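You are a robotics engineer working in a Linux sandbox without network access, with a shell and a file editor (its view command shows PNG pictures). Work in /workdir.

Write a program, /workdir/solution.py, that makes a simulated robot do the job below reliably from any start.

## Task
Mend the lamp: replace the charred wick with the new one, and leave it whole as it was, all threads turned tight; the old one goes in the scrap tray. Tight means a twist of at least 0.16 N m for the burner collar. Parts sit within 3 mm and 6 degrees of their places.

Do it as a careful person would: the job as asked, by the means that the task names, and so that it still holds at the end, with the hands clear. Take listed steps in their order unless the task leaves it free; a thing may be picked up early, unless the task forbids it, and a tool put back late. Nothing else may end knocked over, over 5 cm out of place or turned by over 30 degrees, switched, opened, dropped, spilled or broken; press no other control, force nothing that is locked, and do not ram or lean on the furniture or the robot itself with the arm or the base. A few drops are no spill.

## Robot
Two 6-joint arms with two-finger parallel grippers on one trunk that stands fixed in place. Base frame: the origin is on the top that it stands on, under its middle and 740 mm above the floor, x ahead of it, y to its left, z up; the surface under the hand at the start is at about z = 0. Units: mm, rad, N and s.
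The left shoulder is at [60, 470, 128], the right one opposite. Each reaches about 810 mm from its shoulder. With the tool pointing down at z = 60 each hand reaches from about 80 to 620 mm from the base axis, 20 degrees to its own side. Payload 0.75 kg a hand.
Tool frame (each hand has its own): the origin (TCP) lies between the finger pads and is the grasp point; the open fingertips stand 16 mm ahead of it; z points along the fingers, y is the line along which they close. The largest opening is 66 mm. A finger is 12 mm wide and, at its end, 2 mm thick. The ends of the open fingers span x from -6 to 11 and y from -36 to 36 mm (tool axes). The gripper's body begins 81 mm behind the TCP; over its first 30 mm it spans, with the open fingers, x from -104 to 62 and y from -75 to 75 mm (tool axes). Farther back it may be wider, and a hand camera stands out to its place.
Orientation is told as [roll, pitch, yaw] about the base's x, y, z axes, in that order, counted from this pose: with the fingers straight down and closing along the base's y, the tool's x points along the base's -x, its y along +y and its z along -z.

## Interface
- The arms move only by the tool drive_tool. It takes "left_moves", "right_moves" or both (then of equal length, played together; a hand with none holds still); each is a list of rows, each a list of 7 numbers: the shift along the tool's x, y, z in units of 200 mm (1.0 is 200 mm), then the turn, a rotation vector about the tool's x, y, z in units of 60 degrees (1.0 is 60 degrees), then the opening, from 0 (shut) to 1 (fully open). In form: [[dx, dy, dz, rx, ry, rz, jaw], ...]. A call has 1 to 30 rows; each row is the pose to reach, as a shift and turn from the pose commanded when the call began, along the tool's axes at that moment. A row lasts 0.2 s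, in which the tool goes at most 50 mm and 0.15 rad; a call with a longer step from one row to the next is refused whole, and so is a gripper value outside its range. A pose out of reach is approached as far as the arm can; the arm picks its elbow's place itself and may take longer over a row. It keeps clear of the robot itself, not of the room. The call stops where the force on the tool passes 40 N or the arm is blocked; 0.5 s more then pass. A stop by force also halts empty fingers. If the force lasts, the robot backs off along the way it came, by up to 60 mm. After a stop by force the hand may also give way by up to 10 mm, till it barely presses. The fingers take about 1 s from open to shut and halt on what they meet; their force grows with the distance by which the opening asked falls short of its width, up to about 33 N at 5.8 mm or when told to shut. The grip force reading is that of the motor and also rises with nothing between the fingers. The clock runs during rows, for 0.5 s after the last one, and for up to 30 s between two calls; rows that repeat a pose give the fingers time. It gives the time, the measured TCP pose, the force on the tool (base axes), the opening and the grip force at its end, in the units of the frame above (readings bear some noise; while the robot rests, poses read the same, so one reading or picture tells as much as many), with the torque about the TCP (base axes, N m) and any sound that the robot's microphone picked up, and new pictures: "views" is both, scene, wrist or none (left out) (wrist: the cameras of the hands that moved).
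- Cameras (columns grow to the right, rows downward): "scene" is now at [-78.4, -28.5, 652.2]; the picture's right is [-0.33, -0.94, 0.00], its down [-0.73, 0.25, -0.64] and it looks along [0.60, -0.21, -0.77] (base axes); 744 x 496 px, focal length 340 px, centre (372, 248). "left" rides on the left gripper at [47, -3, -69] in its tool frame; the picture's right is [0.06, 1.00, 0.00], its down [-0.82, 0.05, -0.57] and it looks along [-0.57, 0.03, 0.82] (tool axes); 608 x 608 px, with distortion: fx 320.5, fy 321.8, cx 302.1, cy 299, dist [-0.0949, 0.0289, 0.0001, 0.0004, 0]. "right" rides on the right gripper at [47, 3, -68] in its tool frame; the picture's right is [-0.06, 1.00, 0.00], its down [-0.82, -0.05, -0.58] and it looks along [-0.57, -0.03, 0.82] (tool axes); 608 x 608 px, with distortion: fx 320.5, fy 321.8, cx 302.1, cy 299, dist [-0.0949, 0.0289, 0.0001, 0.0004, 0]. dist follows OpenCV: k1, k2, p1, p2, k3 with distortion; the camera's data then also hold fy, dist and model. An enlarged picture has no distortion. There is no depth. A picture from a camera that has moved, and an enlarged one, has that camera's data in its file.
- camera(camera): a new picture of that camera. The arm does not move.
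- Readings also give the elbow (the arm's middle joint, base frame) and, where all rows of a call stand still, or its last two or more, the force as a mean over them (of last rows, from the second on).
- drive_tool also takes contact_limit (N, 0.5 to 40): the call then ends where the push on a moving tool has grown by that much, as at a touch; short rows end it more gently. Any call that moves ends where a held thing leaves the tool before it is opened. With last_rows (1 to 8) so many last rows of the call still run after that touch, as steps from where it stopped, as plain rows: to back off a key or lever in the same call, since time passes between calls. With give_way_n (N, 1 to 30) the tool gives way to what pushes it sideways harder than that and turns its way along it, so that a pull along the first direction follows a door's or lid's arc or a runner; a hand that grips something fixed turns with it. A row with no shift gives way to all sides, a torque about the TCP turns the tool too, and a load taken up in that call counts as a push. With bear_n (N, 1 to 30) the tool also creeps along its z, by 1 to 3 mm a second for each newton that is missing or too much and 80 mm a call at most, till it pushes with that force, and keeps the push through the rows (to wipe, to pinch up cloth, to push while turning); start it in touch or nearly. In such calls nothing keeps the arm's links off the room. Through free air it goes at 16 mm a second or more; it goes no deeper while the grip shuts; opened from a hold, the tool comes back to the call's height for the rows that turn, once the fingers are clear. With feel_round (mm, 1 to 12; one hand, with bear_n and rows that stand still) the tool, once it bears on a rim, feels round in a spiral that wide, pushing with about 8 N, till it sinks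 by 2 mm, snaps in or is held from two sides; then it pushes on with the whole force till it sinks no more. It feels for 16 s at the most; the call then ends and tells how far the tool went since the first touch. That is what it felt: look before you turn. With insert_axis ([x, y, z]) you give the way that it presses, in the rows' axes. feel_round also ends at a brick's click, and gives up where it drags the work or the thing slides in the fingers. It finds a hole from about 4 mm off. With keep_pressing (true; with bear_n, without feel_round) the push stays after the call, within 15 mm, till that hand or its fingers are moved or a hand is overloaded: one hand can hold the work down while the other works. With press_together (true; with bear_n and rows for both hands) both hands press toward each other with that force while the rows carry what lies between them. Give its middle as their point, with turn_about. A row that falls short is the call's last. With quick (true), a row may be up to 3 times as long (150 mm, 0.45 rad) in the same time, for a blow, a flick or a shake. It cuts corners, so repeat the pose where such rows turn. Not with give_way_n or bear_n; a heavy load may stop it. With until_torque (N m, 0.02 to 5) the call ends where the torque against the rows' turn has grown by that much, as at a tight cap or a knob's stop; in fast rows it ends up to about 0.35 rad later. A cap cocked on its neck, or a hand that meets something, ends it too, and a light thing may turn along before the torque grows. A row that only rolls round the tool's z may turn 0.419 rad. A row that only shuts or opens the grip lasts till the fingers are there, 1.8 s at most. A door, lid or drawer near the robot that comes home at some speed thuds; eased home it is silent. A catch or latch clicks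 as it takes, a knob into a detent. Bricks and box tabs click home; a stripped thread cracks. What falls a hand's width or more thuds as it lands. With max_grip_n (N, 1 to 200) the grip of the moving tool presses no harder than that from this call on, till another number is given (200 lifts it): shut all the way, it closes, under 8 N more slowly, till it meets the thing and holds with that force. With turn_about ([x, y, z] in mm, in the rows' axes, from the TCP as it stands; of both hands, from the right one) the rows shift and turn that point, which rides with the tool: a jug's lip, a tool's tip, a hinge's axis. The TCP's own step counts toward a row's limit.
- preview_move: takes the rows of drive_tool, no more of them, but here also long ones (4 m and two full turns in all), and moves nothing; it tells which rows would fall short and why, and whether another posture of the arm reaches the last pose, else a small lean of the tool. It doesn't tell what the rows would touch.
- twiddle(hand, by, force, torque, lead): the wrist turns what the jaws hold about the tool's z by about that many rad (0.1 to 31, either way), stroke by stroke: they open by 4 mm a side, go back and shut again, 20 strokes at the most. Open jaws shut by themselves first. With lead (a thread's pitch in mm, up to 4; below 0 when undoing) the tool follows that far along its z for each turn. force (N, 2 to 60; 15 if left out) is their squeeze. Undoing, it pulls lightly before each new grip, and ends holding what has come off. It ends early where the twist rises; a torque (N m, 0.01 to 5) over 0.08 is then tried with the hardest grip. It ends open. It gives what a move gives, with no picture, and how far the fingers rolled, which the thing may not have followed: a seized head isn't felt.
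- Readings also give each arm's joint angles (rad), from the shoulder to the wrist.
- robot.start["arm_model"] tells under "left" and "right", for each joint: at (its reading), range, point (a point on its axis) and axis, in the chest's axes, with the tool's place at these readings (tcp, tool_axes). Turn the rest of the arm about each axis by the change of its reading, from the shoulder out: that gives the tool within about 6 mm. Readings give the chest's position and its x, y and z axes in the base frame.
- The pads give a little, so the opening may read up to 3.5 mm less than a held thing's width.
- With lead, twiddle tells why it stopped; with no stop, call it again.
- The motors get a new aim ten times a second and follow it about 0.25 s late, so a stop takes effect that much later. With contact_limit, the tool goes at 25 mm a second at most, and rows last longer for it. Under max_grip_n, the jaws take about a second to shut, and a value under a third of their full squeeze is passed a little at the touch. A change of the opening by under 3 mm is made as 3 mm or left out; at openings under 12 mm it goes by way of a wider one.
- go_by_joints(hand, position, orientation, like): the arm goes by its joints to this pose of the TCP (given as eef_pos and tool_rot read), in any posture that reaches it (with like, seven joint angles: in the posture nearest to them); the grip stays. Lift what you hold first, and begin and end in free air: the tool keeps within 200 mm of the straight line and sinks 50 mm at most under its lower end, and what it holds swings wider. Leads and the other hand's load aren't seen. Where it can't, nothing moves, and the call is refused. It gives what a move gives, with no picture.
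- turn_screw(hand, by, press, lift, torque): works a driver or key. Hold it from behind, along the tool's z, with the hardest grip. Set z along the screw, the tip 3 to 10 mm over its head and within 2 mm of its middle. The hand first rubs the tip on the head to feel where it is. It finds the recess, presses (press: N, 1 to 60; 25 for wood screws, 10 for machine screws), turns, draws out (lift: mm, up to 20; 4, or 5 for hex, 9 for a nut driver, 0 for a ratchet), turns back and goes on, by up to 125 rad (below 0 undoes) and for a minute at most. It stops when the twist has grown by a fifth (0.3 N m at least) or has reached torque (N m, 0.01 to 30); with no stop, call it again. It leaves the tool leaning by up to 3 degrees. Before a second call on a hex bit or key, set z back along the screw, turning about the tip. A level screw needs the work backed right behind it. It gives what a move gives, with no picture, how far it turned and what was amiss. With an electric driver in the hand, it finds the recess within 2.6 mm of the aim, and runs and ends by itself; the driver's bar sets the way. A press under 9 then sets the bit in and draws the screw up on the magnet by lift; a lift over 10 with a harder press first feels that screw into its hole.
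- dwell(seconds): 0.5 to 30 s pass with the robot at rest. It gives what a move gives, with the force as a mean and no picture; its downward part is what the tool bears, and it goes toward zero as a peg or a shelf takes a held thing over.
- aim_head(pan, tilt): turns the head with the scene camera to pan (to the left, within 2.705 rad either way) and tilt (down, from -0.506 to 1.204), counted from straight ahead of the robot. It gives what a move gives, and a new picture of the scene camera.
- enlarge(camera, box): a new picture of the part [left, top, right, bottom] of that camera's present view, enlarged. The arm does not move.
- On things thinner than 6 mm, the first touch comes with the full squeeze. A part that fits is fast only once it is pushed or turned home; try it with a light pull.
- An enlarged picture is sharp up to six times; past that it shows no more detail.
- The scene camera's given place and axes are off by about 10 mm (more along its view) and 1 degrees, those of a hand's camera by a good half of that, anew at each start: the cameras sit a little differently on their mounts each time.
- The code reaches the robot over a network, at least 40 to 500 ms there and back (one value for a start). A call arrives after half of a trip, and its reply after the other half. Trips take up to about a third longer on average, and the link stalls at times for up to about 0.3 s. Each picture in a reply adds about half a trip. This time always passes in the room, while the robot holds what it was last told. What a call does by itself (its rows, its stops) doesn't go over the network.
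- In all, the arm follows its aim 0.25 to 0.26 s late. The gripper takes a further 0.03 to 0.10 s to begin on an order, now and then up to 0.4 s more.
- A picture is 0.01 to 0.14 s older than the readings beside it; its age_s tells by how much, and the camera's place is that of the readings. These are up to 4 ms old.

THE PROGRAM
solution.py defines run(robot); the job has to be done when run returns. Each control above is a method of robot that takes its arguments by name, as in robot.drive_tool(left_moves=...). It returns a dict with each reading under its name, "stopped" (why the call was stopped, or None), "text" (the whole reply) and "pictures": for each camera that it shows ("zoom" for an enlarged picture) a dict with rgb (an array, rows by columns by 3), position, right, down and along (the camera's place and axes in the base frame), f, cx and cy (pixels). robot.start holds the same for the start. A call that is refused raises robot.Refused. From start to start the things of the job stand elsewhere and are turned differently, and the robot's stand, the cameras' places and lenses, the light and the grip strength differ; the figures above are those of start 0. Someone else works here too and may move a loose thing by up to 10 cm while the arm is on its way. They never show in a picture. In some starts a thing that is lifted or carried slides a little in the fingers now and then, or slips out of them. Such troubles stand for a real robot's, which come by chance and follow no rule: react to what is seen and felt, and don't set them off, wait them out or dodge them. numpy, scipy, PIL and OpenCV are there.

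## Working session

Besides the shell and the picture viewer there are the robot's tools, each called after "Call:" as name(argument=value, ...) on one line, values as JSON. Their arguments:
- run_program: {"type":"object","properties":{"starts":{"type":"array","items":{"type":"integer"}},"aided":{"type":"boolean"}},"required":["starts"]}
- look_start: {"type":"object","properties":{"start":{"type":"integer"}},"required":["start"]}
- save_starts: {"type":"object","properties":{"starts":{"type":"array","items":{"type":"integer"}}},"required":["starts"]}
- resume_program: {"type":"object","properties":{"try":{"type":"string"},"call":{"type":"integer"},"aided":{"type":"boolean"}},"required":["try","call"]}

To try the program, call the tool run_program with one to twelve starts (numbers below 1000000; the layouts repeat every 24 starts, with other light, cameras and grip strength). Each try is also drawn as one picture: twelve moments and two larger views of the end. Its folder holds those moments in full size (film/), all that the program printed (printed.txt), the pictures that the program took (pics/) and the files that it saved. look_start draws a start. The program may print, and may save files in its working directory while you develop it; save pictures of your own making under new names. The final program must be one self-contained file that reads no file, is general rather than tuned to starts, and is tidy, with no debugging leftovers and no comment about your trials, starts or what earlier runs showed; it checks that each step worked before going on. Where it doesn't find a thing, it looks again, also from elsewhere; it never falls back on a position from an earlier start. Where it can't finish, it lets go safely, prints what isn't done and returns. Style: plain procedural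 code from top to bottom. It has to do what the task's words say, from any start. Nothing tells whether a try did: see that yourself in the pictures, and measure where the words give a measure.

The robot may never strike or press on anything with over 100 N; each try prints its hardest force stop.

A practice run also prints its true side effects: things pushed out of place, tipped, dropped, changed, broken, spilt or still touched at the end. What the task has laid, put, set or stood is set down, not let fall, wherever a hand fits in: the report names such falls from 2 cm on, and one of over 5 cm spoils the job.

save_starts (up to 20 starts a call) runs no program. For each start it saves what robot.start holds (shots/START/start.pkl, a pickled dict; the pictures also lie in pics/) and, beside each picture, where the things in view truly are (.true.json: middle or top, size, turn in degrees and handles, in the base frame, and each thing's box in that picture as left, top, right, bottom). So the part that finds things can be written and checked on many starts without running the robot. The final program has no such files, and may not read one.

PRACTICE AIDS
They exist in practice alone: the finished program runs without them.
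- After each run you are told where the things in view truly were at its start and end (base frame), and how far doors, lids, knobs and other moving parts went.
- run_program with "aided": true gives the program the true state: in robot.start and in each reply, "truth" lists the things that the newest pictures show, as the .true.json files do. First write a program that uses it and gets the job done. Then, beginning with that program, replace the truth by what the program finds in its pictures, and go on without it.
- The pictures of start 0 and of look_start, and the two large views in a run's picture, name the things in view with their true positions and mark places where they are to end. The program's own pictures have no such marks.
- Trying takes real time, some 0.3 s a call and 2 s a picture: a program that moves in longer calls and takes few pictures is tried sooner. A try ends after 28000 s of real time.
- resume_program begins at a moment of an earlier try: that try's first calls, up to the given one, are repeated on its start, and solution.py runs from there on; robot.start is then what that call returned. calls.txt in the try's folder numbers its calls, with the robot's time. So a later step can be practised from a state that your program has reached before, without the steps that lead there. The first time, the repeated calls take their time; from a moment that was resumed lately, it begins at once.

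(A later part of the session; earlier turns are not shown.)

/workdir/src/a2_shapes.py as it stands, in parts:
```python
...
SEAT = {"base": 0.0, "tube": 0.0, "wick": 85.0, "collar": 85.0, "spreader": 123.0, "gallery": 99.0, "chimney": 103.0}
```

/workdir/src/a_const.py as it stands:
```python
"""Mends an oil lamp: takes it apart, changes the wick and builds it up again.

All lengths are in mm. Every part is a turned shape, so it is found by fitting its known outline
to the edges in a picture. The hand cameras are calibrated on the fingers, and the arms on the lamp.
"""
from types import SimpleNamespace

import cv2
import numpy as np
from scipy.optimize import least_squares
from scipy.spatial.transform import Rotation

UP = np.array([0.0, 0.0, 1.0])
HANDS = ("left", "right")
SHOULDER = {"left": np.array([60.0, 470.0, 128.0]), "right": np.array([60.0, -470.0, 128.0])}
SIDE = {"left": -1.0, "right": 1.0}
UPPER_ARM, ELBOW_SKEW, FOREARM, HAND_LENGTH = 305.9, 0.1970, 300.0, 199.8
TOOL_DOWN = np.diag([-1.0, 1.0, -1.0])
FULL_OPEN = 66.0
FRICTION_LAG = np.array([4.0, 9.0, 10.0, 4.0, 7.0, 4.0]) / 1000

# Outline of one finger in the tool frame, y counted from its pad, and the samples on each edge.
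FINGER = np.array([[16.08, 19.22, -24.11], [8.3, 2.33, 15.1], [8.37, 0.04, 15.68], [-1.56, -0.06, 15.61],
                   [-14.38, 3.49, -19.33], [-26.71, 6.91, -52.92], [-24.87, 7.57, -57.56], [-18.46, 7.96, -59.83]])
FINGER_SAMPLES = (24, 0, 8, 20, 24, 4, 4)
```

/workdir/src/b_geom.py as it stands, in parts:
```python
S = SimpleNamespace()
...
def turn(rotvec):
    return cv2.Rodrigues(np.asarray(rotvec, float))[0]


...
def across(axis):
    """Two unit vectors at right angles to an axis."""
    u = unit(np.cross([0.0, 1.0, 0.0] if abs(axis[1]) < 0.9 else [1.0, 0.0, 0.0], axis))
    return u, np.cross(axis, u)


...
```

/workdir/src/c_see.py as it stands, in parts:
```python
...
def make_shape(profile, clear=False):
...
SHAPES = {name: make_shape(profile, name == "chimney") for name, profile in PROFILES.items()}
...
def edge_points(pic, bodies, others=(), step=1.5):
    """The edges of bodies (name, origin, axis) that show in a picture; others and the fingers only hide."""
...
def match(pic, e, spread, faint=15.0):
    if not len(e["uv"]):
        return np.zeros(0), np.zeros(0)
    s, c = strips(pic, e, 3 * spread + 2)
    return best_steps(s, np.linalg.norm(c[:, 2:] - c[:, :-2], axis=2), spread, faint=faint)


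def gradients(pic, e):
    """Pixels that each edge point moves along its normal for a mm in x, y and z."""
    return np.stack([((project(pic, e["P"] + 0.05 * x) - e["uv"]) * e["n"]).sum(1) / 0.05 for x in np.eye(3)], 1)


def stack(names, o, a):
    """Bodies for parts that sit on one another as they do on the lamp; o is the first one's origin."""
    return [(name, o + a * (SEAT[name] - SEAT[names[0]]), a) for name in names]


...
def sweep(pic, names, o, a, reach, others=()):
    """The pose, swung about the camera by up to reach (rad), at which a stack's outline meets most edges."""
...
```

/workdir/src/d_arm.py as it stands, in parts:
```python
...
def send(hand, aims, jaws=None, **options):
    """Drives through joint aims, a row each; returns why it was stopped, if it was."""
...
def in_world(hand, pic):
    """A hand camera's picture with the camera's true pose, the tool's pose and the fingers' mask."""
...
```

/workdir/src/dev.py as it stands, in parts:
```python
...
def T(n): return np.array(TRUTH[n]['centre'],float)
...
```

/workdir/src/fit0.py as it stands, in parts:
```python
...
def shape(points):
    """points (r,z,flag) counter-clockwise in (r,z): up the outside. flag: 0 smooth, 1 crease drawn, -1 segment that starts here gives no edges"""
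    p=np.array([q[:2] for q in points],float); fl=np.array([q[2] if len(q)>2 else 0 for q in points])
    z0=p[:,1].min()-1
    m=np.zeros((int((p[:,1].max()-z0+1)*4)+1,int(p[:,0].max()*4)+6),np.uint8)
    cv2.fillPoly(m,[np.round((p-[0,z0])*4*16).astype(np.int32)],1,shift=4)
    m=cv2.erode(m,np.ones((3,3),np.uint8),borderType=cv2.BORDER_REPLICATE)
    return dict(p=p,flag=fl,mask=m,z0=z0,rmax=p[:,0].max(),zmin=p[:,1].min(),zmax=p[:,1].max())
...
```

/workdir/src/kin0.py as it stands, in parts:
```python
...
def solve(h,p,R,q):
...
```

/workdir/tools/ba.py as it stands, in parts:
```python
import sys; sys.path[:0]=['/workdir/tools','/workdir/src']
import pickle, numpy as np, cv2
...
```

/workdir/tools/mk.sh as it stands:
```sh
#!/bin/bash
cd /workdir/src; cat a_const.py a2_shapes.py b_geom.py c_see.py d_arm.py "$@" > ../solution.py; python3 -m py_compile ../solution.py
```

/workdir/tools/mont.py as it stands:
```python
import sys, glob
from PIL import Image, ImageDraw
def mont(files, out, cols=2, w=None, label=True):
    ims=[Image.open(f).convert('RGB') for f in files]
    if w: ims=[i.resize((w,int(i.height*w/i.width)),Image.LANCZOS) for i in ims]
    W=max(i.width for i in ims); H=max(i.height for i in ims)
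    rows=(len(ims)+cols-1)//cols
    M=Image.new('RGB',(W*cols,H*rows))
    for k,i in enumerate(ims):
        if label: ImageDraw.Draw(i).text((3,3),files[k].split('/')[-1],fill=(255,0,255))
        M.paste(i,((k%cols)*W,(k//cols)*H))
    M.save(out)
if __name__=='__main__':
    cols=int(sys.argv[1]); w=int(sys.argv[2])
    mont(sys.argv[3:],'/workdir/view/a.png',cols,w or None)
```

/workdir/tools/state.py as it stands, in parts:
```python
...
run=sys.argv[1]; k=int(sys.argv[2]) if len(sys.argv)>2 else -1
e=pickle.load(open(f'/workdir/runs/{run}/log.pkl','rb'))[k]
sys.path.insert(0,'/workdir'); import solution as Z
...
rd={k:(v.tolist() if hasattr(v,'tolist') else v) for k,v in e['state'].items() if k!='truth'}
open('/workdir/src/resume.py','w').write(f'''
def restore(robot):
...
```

View /workdir/view/a.png

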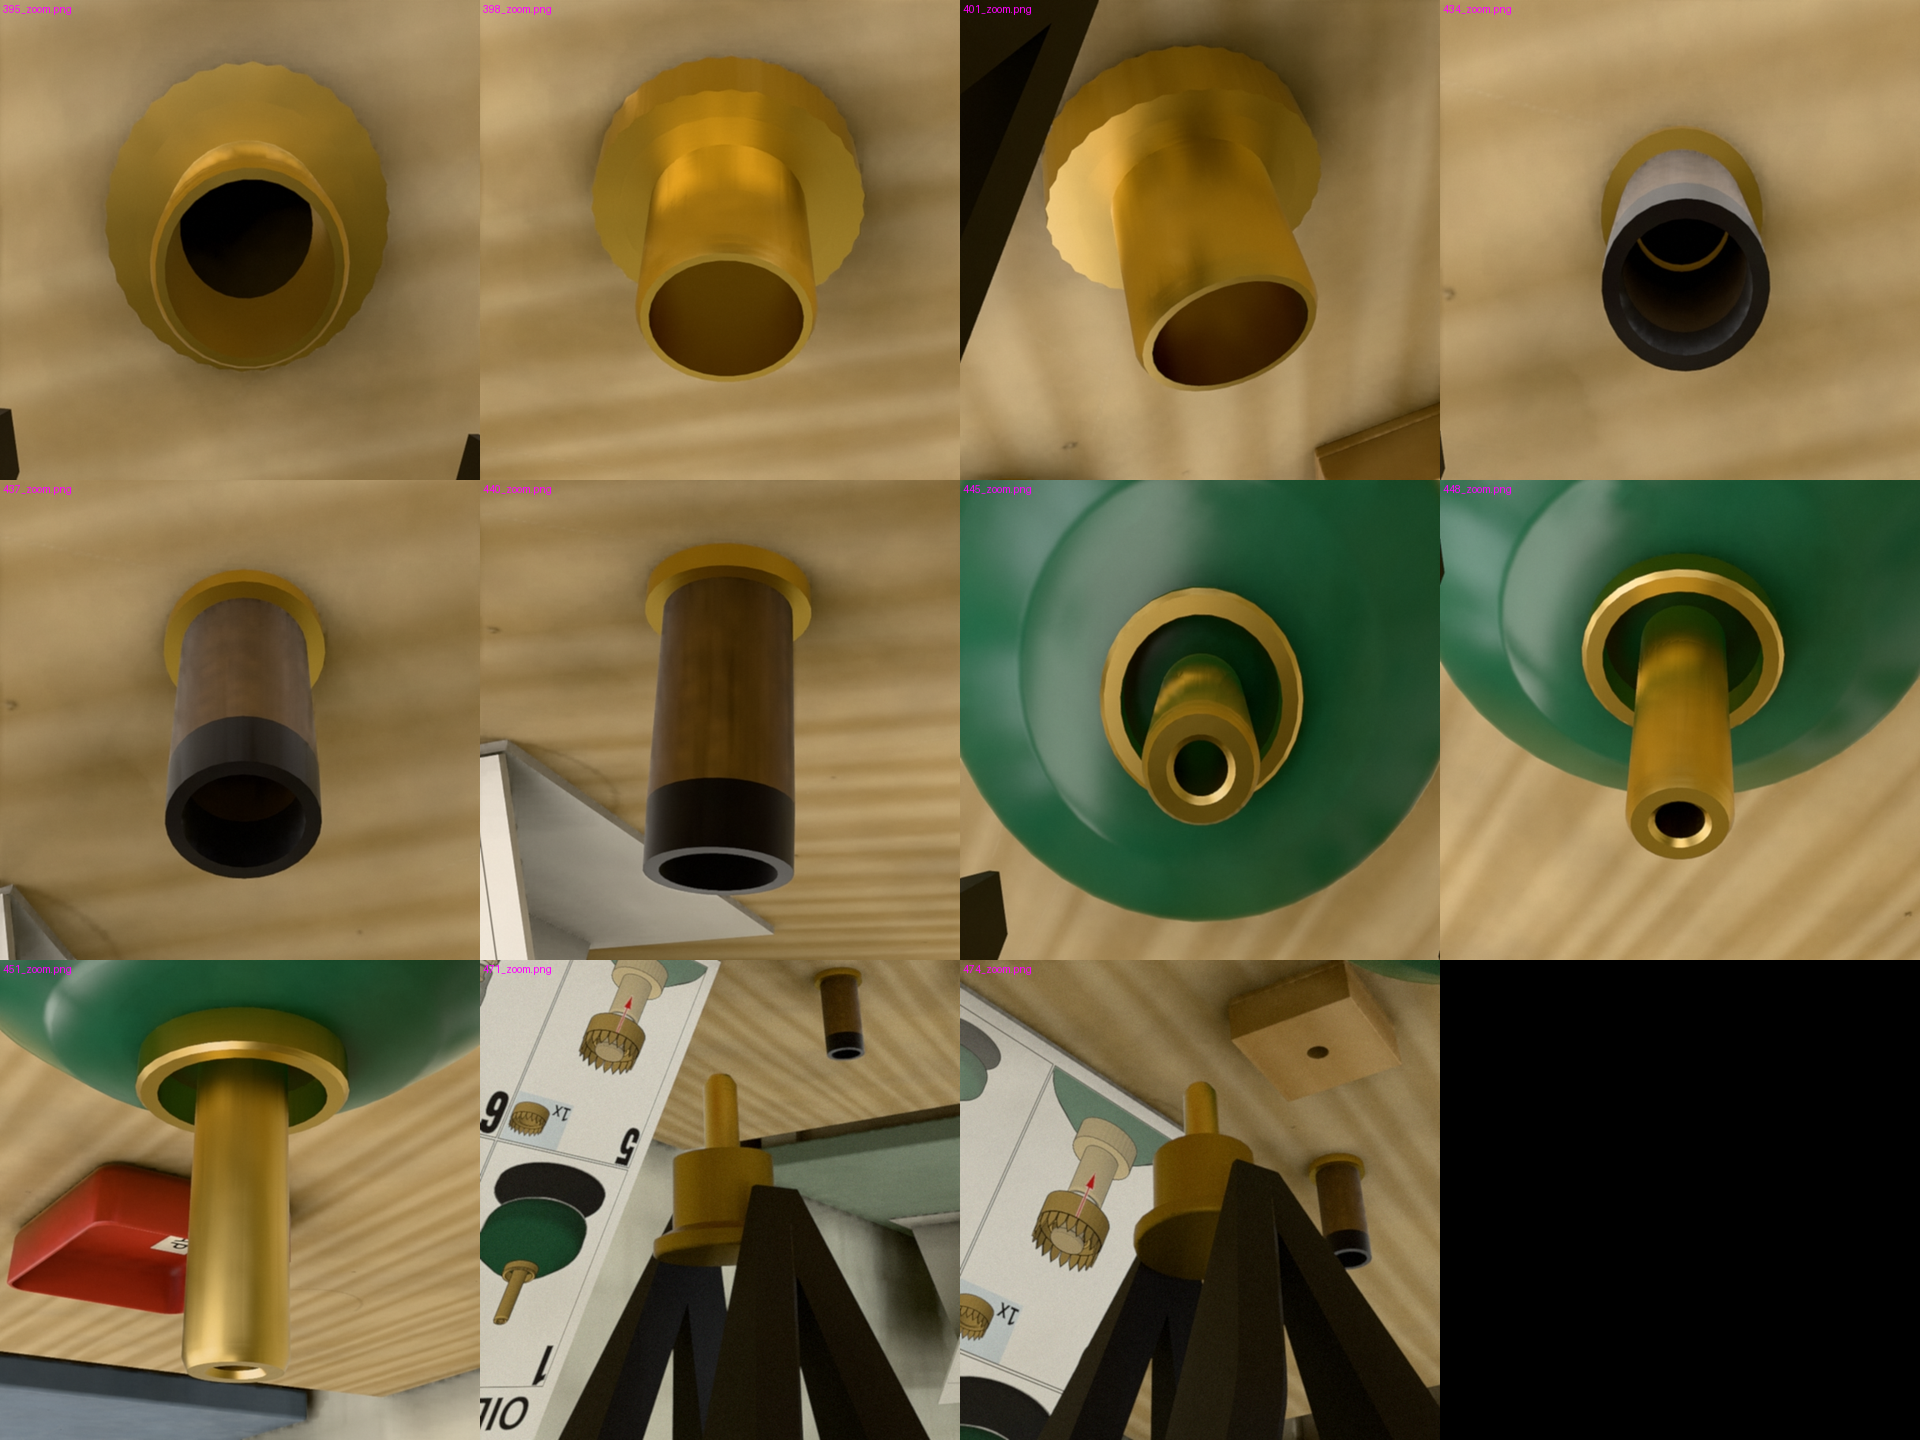

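```bash
cd /workdir
cat > tools/lib.py <<'E'
import sys,pickle,numpy as np,cv2,types
sys.path.insert(0,'/workdir/tools')
np.set_printoptions(suppress=True,precision=2,linewidth=200)
def build(*files):
    Z=types.ModuleType('Z')
    src=''.join(open('/workdir/src/'+f).read() for f in files)
    open('/tmp/z.py','w').write(src)
    exec(compile(src,'/tmp/z.py','exec'),Z.__dict__); return Z
def load(run): return pickle.load(open(f'/workdir/runs/{run}/log.pkl','rb'))
def hand_pics(Z,run):
    for k,e in enumerate(load(run)):
        for c,p in e['pics'].items():
            h=e['kw'].get('camera',c)
            if 'rgb' not in p or h=='scene': continue
            Z.S.readings=e['state']; Z.S.arm={x:types.SimpleNamespace(**a) for x,a in e['arm'].items()}
            yield dict(pic=Z.in_world(h,p),tag=e['tag'],zoom=c=='zoom',hand=h,truth=e['truth'],k=k,run=run,state=e['state'])
def overlay(pic,e,w=None,scale=1,box=None,text=''):
    im=cv2.resize(pic['rgb'],None,fx=scale,fy=scale,interpolation=cv2.INTER_CUBIC).copy()
    for i,(x,y) in enumerate(e['uv']):
        c=(255,0,255) if w is None else ((0,255,0) if w[i]>.3 else (255,0,0))
        cv2.circle(im,(int(((x+.5)*scale-.5)*16),int(((y+.5)*scale-.5)*16)),14,c,-1,cv2.LINE_AA,4)
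    if box is not None: im=im[int(box[1]*scale):int(box[3]*scale),int(box[0]*scale):int(box[2]*scale)].copy()
    cv2.putText(im,text,(3,14),0,.45,(0,255,255),1,cv2.LINE_AA)
    return im
def sheet(ims,cols,w,out='/workdir/view/a.png'):
    ims=[cv2.resize(i,(w,int(i.shape[0]*w/i.shape[1])),interpolation=cv2.INTER_AREA) for i in ims]
    H=max(i.shape[0] for i in ims); rows=(len(ims)+cols-1)//cols
    M=np.zeros((H*rows,w*cols,3),np.uint8)
    for k,i in enumerate(ims): M[(k//cols)*H:(k//cols)*H+i.shape[0],(k%cols)*w:(k%cols+1)*w]=i
    cv2.imwrite(out,M[...,::-1])
E
cat > tools/ba2.py <<'E'
from lib import *
Z=build('a_const.py','a2_shapes.py','b_geom.py','c_see.py','d_arm.py')
def bundle(views,profs,free,sigs=(6,4,3,2.5,2,2,1.5,1.5),prior=.7):
    for sig in sigs:
        for n,p in profs.items(): Z.SHAPES[n]=Z.make_shape([tuple(q) for q in p],n=='chimney')
        n=len(free); H=np.eye(n)/prior**2; b=np.zeros(n); rs=[]
        for V in views:
            pic=V['pic']; s=sig*(1 if pic['f']>500 else .6); ft=V.get('faint',10)
            for rep in range(3):
                e=Z.edge_points(pic,Z.stack(V['names'],V['o'],V['a']),[(k,V['o']+V['a']*(Z.SEAT[k]-Z.SEAT[V['names'][0]]),V['a']) for k in V.get('hide',[])],V.get('step',1.0))
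                off,w=Z.match(pic,e,s,ft); V['w']=w; w=w/s**2
                G=Z.gradients(pic,e); u,v=Z.across(V['a']); mo=np.cross(e['P']-V['o'],G); J=np.column_stack([G,mo@u,mo@v])
                pr=np.diag(1/np.square([V.get('sl',1.)*.3]*3+[V.get('tl',.4)*.3/57]*2)); back=np.cross(V['a'],V['a0']); x0=np.array([*(V['o0']-V['o']),back@u,back@v])
                A=np.linalg.inv((J.T*w)@J+pr); g=(J.T*w)@off+pr@x0
                if rep<2: x=A@g; V['o']=V['o']+x[:3]; V['a']=Z.turn(x[3]*u+x[4]*v)@V['a']
            gr=(G*e['radial']).sum(1); gz=G@V['a']; K=np.zeros((len(off),n))
            for j,grp in enumerate(free):
                for nm,vi,c in grp:
                    if nm not in V['names']: continue
                    m=e['body']==V['names'].index(nm)
                    K[:,j]+=m*((e['i']==vi)*(1-e['t'])+(e['i']==vi-1)*e['t'])*(gr if c==0 else gz)
            B=(J.T*w)@K; H+=(K.T*w)@K-B.T@A@B; b+=(K.T*w)@off-B.T@A@g
            V['e']=e; rs.append(np.sqrt((w*off**2).sum()/w.sum()))
        x=np.linalg.solve(H,b)
        for j,grp in enumerate(free):
            for nm,vi,c in grp: profs[nm][vi][c]+=x[j]
    print('rms',np.round(rs,2),'step',np.abs(x).max().round(2))
    for nm,p in profs.items(): print(nm,[tuple([round(float(q[0]),2),round(float(q[1]),2)]+list(q[2:])) for q in p])
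    print('sd',np.sqrt(np.diag(np.linalg.inv(H))).round(2))
    for V in views: print(V['tag'],V['o']-V['o0'],np.degrees(V['a'][:2]-V['a0'][:2]))
    sheet([overlay(V['pic'],V['e'],V['w']) for V in views],3,608)
def get(runs,tags,zoom=True):
    return [V for r in runs for V in hand_pics(Z,r) if V['tag'] in tags and V['zoom']==zoom]
def setup(V,names,o,**kw):
    o=np.array(o,float); V.update(names=names,o0=o,a0=Z.UP.copy(),**kw); V['o'],V['a']=Z.sweep(V['pic'],names,o,Z.UP,.025); return V
def F(nm,*specs): return [[(nm,i,'rz'.index(s[0])) for i in map(int,s[1:].split(','))] for s in specs]
def Pp(p): return [list(q) for q in p]
def use(profs):
    for n,p in profs.items(): Z.SHAPES[n]=Z.make_shape([tuple(q) for q in p],n=='chimney')
E
cat > tools/b1.py <<'E'
from ba2 import *
w=sys.argv[1]
if w=='tube':
    profs={'tube':Pp([(0,85,-1),(20,85,1),(20,91,1),(19,92,1),(16.5,92,1),(16.5,85.1,-1),(9,85.1),(9,138),(8,141,1),(5,141,1),(3.9,139.8,1),(3.9,120,-1),(0,120)])}
    use(profs); vs=[setup(V,['base','tube'],(238.4,97.7,0)) for V in get(['012_start1'],['tube'])]+[setup(V,['base','tube'],(238.4,97.7,0)) for V in get(['012_start1'],['wide tube'],False)]
    bundle(vs,profs,F('tube','r1,2','z1','z2','r3','z3,4','r4,5','r6,7','z7','r8','z8,9','r9','r10,11','z10'))
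if w=='wick':
    profs={'wick':Pp([(10,0,-1),(15,0,1),(15,4,1),(12.5,4,1),(12.5,55,1),(10,55,1),(10,0.1)])}
    use(profs); vs=[setup(V,['wick'],(*V['truth']['charred wick']['centre'][:2],0)) for V in get(['012_start1'],['old wick'])]+[setup(V,['wick'],(168,-67,0)) for V in get(['010_start1'],['new wick'])]
    bundle(vs,profs,F('wick','r1,2','z2,3','r3,4','r5,6,0'))
if w=='collar':
    profs={'collar':Pp([(21,0,-1),(26.66,0,1),(26.66,12,1),(15.7,14,1),(15.7,44),(14.8,46,1),(13.5,46,1),(13.5,8,-1),(21,8)])}
    use(profs); vs=[setup(V,['collar'],(293,396,0)) for V in get(['012_start1'],['collar'])]+[setup(V,['collar'],(238.4,97.7,90.3),sl=2) for V in get(['010_start1'],['old wick seated'])]
    bundle(vs,profs,F('collar','r1,2','z2','z3','r3,4','z4','r5','r6,7'))
if w=='gallery':
    profs={'gallery':Pp([(17,0,1),(28.94,0,1),(28.94,14,-1),(26,14,-1),(26,4,1),(19.5,4,1),(19.5,14,1),(17,14,1),(17,0.1,1),(17.1,0.05)])}
    use(profs); vs=[setup(V,['gallery'],(216,271,0)) for V in get(['010_start1'],['gallery'])]+[setup(V,['gallery'],(216,271,0)) for V in get(['007_start1'],['parked gallery'],False)]
    bundle(vs,profs,F('gallery','r1,2','z4,5','r5,6','z6,7','r7,8,0'))
E
cd tools; python3 b1.py wick; python3 b1.py collar; cp ../view/a.png ../view/b.png; python3 b1.py tube
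```

```text
rms [0.72 0.81 0.47 0.86 0.63 0.48] step 0.0
wick [(9.64, 0.0, -1), (16.01, 0.0, 1), (16.01, 4.9, 1), (12.45, 4.9, 1), (12.45, 55.0, 1), (9.64, 55.0, 1), (9.64, 0.1)]
sd [0.02 0.04 0.01 0.02]
old wick [-1.29  1.36 -0.47] [-0.05  0.01]
old wick [-0.72  1.48 -0.77] [ 0.25 -0.06]
old wick [-0.49  1.13  0.19] [ 0.29 -0.03]
new wick [-0.07  0.57 -0.39] [ 0.06 -0.14]
new wick [0.1  0.05 0.23] [ 0.11 -0.26]
new wick [-0.28 -0.25  1.25] [ 0.16 -0.11]
rms [0.53 0.5  0.52 0.7  0.66 0.66] step 0.0
collar [(21.0, 0.0, -1), (26.87, 0.0, 1), (26.87, 13.92, 1), (15.54, 13.98, 1), (15.54, 43.94), (14.5, 46.0, 1), (13.02, 46.0, 1), (13.02, 8.0, -1), (21.0, 8.0)]
sd [0.03 0.04 0.08 0.02 0.1  0.02 0.02]
collar [-0.65  1.04 -0.15] [ 0.12 -0.04]
collar [-0.39  0.95 -0.04] [ 0.07 -0.03]
collar [-0.71  0.8   0.18] [-0.08 -0.05]
old wick seated [-0.55  0.3  -0.43] [ 0.09 -0.01]
old wick seated [-0.1   0.09 -0.37] [ 0.1  -0.04]
old wick seated [-0.27  0.17  0.36] [ 0.11 -0.02]
rms [0.48 0.4  0.49 0.31 0.39 0.34] step 0.01
tube [(0.0, 85.0, -1), (21.05, 85.0, 1), (21.05, 91.92, 1), (19.92, 92.98, 1), (16.62, 92.98, 1), (16.62, 85.1, -1), (9.07, 85.1), (9.07, 138.81), (7.95, 141.15, 1), (5.16, 141.15, 1), (4.06, 140.04, 1), (4.06, 120.0, -1), (0.0, 120.0)]
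sd [0.02 0.7  0.06 0.02 0.05 0.02 0.01 0.14 0.02 0.06 0.03 0.03 0.07]
tube [-0.36  0.27  0.71] [0.01 0.14]
tube [-0.27  0.23  0.31] [ 0.06 -0.01]
tube [-0.28 -0.78  1.09] [-0.01  0.32]
wide tube [-0.75  0.35  0.31] [0.14 0.04]
wide tube [-0.54  0.12 -0.11] [ 0.17 -0.05]
wide tube [-0.69 -0.26  0.88] [0.12 0.09]
```

View /workdir/view/a.png

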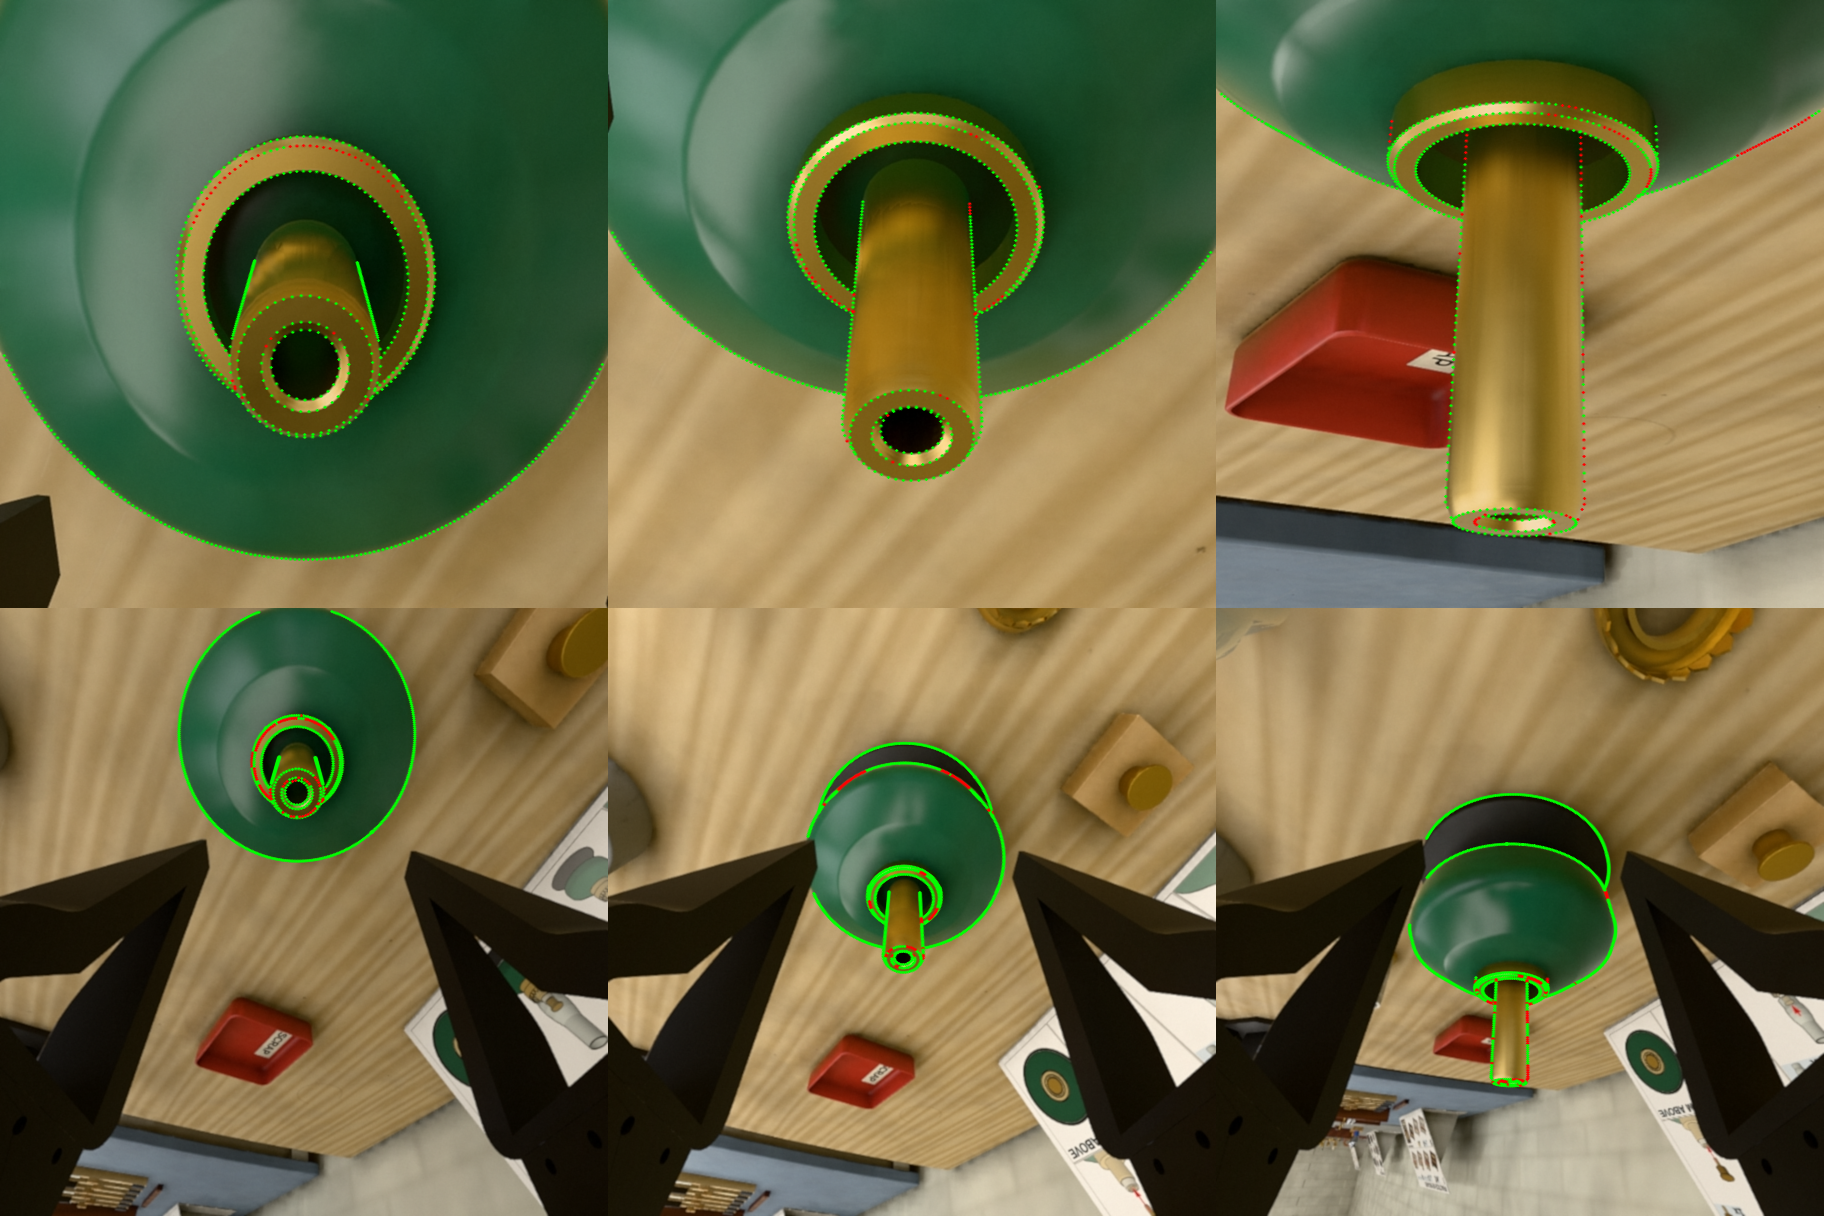

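View /workdir/view/b.png

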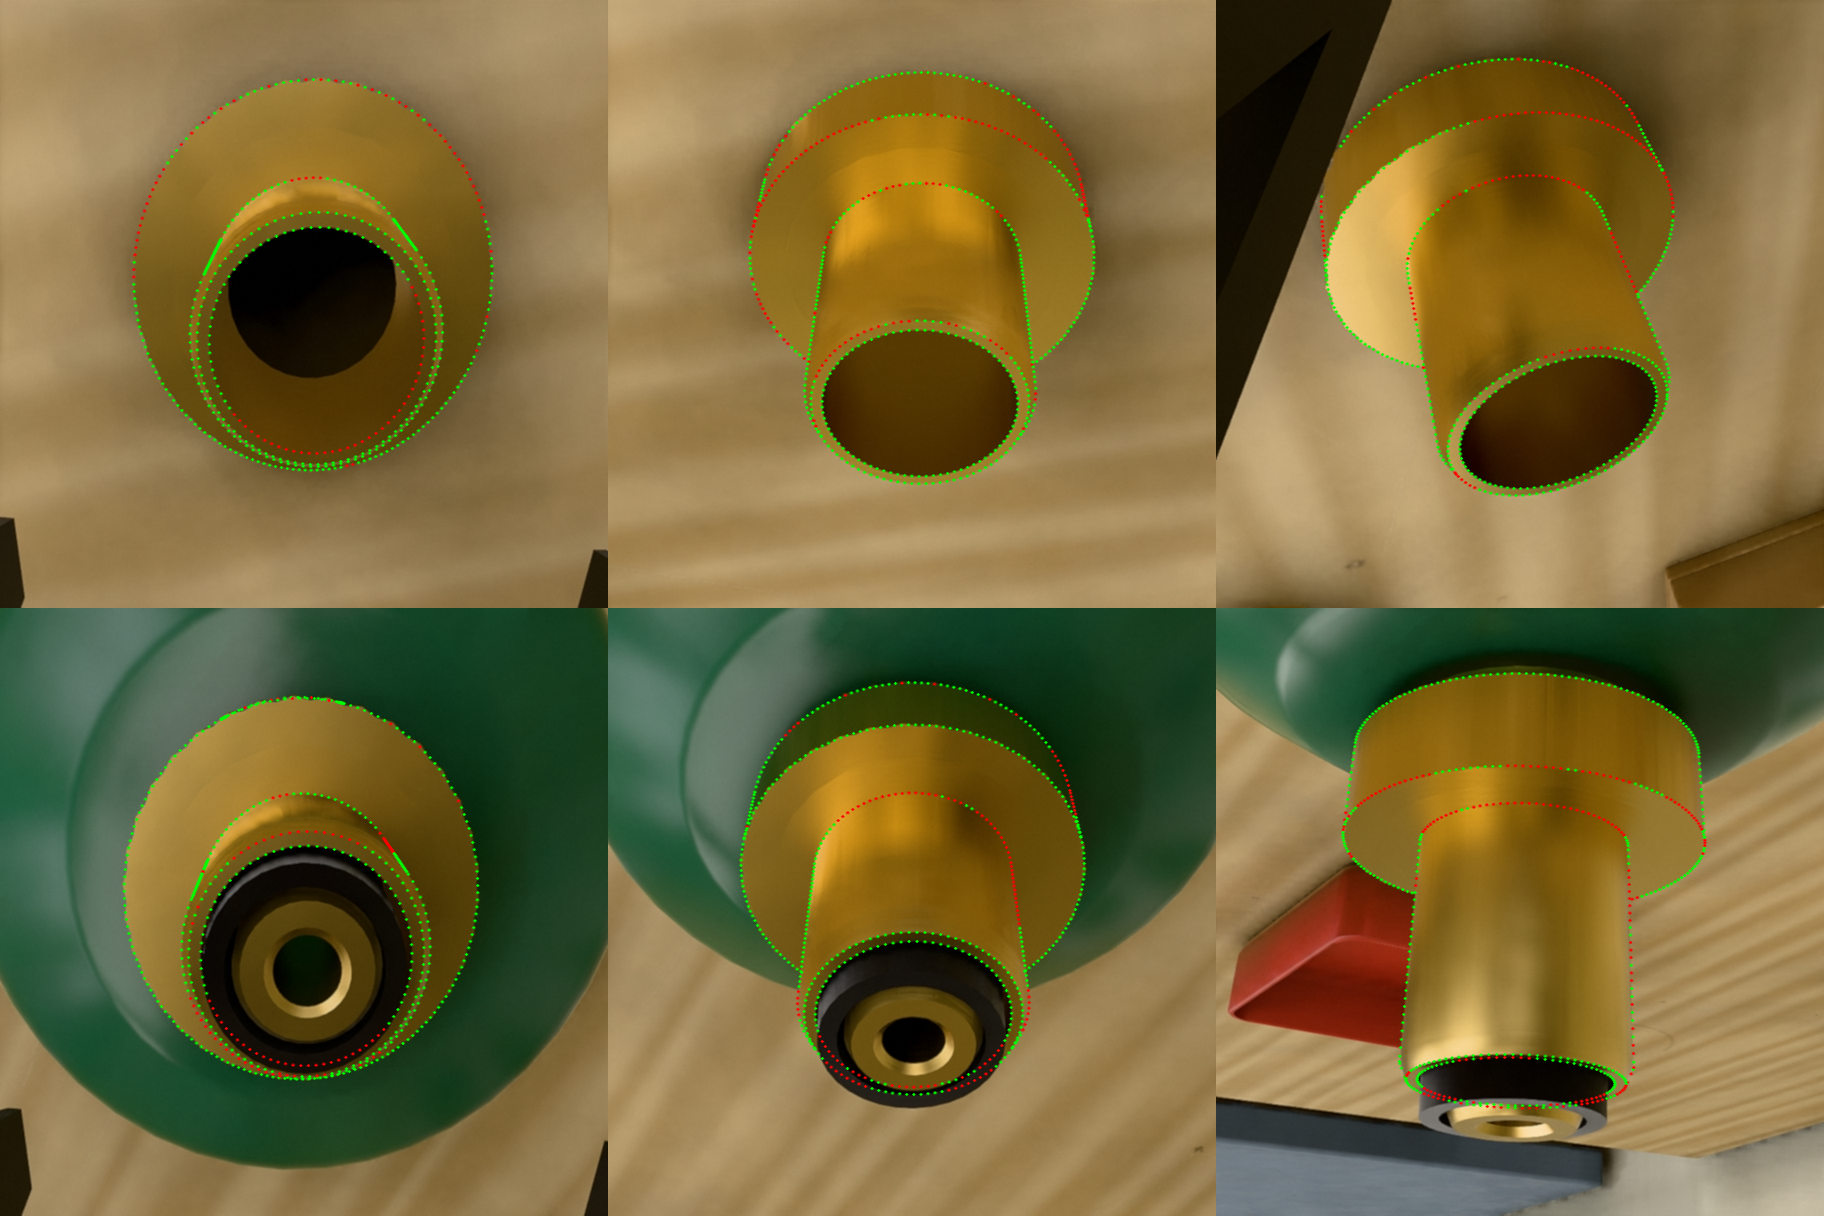

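```bash
cd /workdir/tools; cat >> b1.py <<'E'
if w=='spreader':
    profs={'spreader':Pp([(0,0),(2.5,0,1),(3.5,1.5),(3.5,18,-1),(11,18,1),(11,33,-1),(13.5,33,1),(14.5,34),(14.5,36),(13.5,37,1),(0,37)])}
    Z.SEAT['post']=0; Z.SHAPES['post']=Z.make_shape([(0,123),(28,123),(28,140.8),(0,140.8)]); Z.SEAT['post']=123-123
    Z.SHAPES['post']=Z.make_shape([(0,-6),(28,-6),(28,17.8),(0,17.8)]); Z.SEAT['post']=123
    use(profs); vs=[setup(V,['spreader'],(350.3,220,6),hide=['post']) for V in get(['010_start1'],['spreader in block'])]
    for V in get(['012_start1'],['spreader held side']):
        o=np.array([298,3.5,185.5]); V.update(names=['spreader'],a0=Z.UP.copy(),sl=30,tl=10,step=.6); V['o'],V['a']=Z.sweep(V['pic'],['spreader'],o,Z.UP,.12); V['o0']=V['o'].copy(); vs.append(V)
    bundle(vs,profs,F('spreader','r1','r2,3','z2','z0,1','r4,5','z5,6','r6','r7,8','z7','z8','r9'),sigs=(12,9,6,4,3,2.5,2,2,1.5,1.5))
if w=='chimney':
    profs={'chimney':Pp([(22,0,1),(24,0,1),(24,12),(25,22),(27.5,32),(29,42),(29,52),(27.5,62),(24,74),(21.5,86),(20.5,100),(20.5,150,1),(18.5,150,1),(18.5,149)])}
    use(profs); vs=[setup(V,['chimney'],(59,201,0),faint=5,step=1.5) for V in get(['010_start1'],['chimney'])]
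    for V in get(['007_start1'],['cal','grip chimney','lift chimney','low chimney'],False)[1:]:
        c=np.array(V['truth']['glass chimney']['centre']); 
        if V['k']<13 and V['k']!=4: continue
        V.update(names=['chimney'],o0=c-[0,0,75],a0=Z.UP.copy(),o=c-[0,0,75],a=Z.UP.copy(),faint=5,step=1.5,sl=2,tl=1); vs.append(V)
    bundle(vs,profs,F('chimney','r0','r1','r2','r3','r4','r5','r6','r7','r8','r9','r10','r11','r12,13'),sigs=(6,5,4,4,3,3,2.5,2,2,1.5,1.5))
E
python3 b1.py gallery; cp ../view/a.png ../view/b.png;  python3 b1.py spreader; cp ../view/a.png ../view/c.png; python3 b1.py chimney; cd ..; python3 tools/mont.py 1 1500 view/b.png view/c.png; cp view/a.png view/b.png; cd tools; python3 b1.py chimney >/dev/null
```

```text
rms [0.69 0.59 0.6  0.35] step 0.08
gallery [(15.96, 0.0, 1), (28.26, 0.0, 1), (28.26, 14.0, -1), (26.0, 14.0, -1), (26.0, 5.19, 1), (18.53, 5.19, 1), (18.53, 14.39, 1), (15.96, 14.39, 1), (15.96, 0.1, 1), (17.1, 0.05)]
sd [0.04 0.1  0.02 0.06 0.02]
gallery [-0.5  -0.03 -0.15] [-0.12  0.14]
gallery [-0.32 -0.31  0.21] [-0.09  0.07]
gallery [-0.64 -0.41  0.1 ] [-0.08  0.11]
parked gallery [-0.78 -0.07 -0.15] [-0.03  0.  ]
rms [0.89 0.78 0.54 0.52 0.58] step 0.1
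spreader [(0.0, -0.08), (2.46, -0.08, 1), (3.5, 1.82), (3.5, 18.0, -1), (10.49, 18.0, 1), (10.49, 32.25, -1), (11.37, 32.25, 1), (14.42, 34.0), (14.42, 35.44), (13.92, 37.0, 1), (0.0, 37.0)]
sd [0.2  0.04 0.3  0.18 0.04 0.14 0.41 0.04 0.08 0.28 0.03]
spreader in block [-0.62  1.09 -0.6 ] [-0.05  0.11]
spreader in block [-0.43  0.95 -0.54] [0.03 0.06]
spreader in block [-0.99  0.19 -0.  ] [-0.09 -0.01]
spreader held side [-0.09 -0.22 -0.37] [-0.    0.87]
spreader held side [-0.1   0.19  0.2 ] [0.13 0.79]
rms [0.54 0.63 0.57 0.48 0.44 0.45] step 0.1
chimney [(22.0, 0.0, 1), (24.11, 0.0, 1), (23.72, 12.0), (24.35, 22.0), (26.35, 32.0), (28.82, 42.0), (28.91, 52.0), (28.16, 62.0), (24.66, 74.0), (21.84, 86.0), (21.11, 100.0), (20.23, 150.0, 1), (18.07, 150.0, 1), (18.07, 149.0)]
sd [0.7  0.09 0.14 0.13 0.12 0.07 0.07 0.06 0.08 0.07 0.05 0.04 0.04]
chimney [-0.67 -0.29 -0.01] [ 0.02 -0.1 ]
chimney [-0.6  -0.66  0.4 ] [ 0.25 -0.16]
cal [ 0.36 -1.39  1.2 ] [0.17 0.47]
grip chimney [-0.64  0.64  0.81] [0.49 0.07]
lift chimney [-0.3   0.04 -0.22] [0.48 0.19]
low chimney [-2.11 -1.28  1.01] [0.57 0.05]
```

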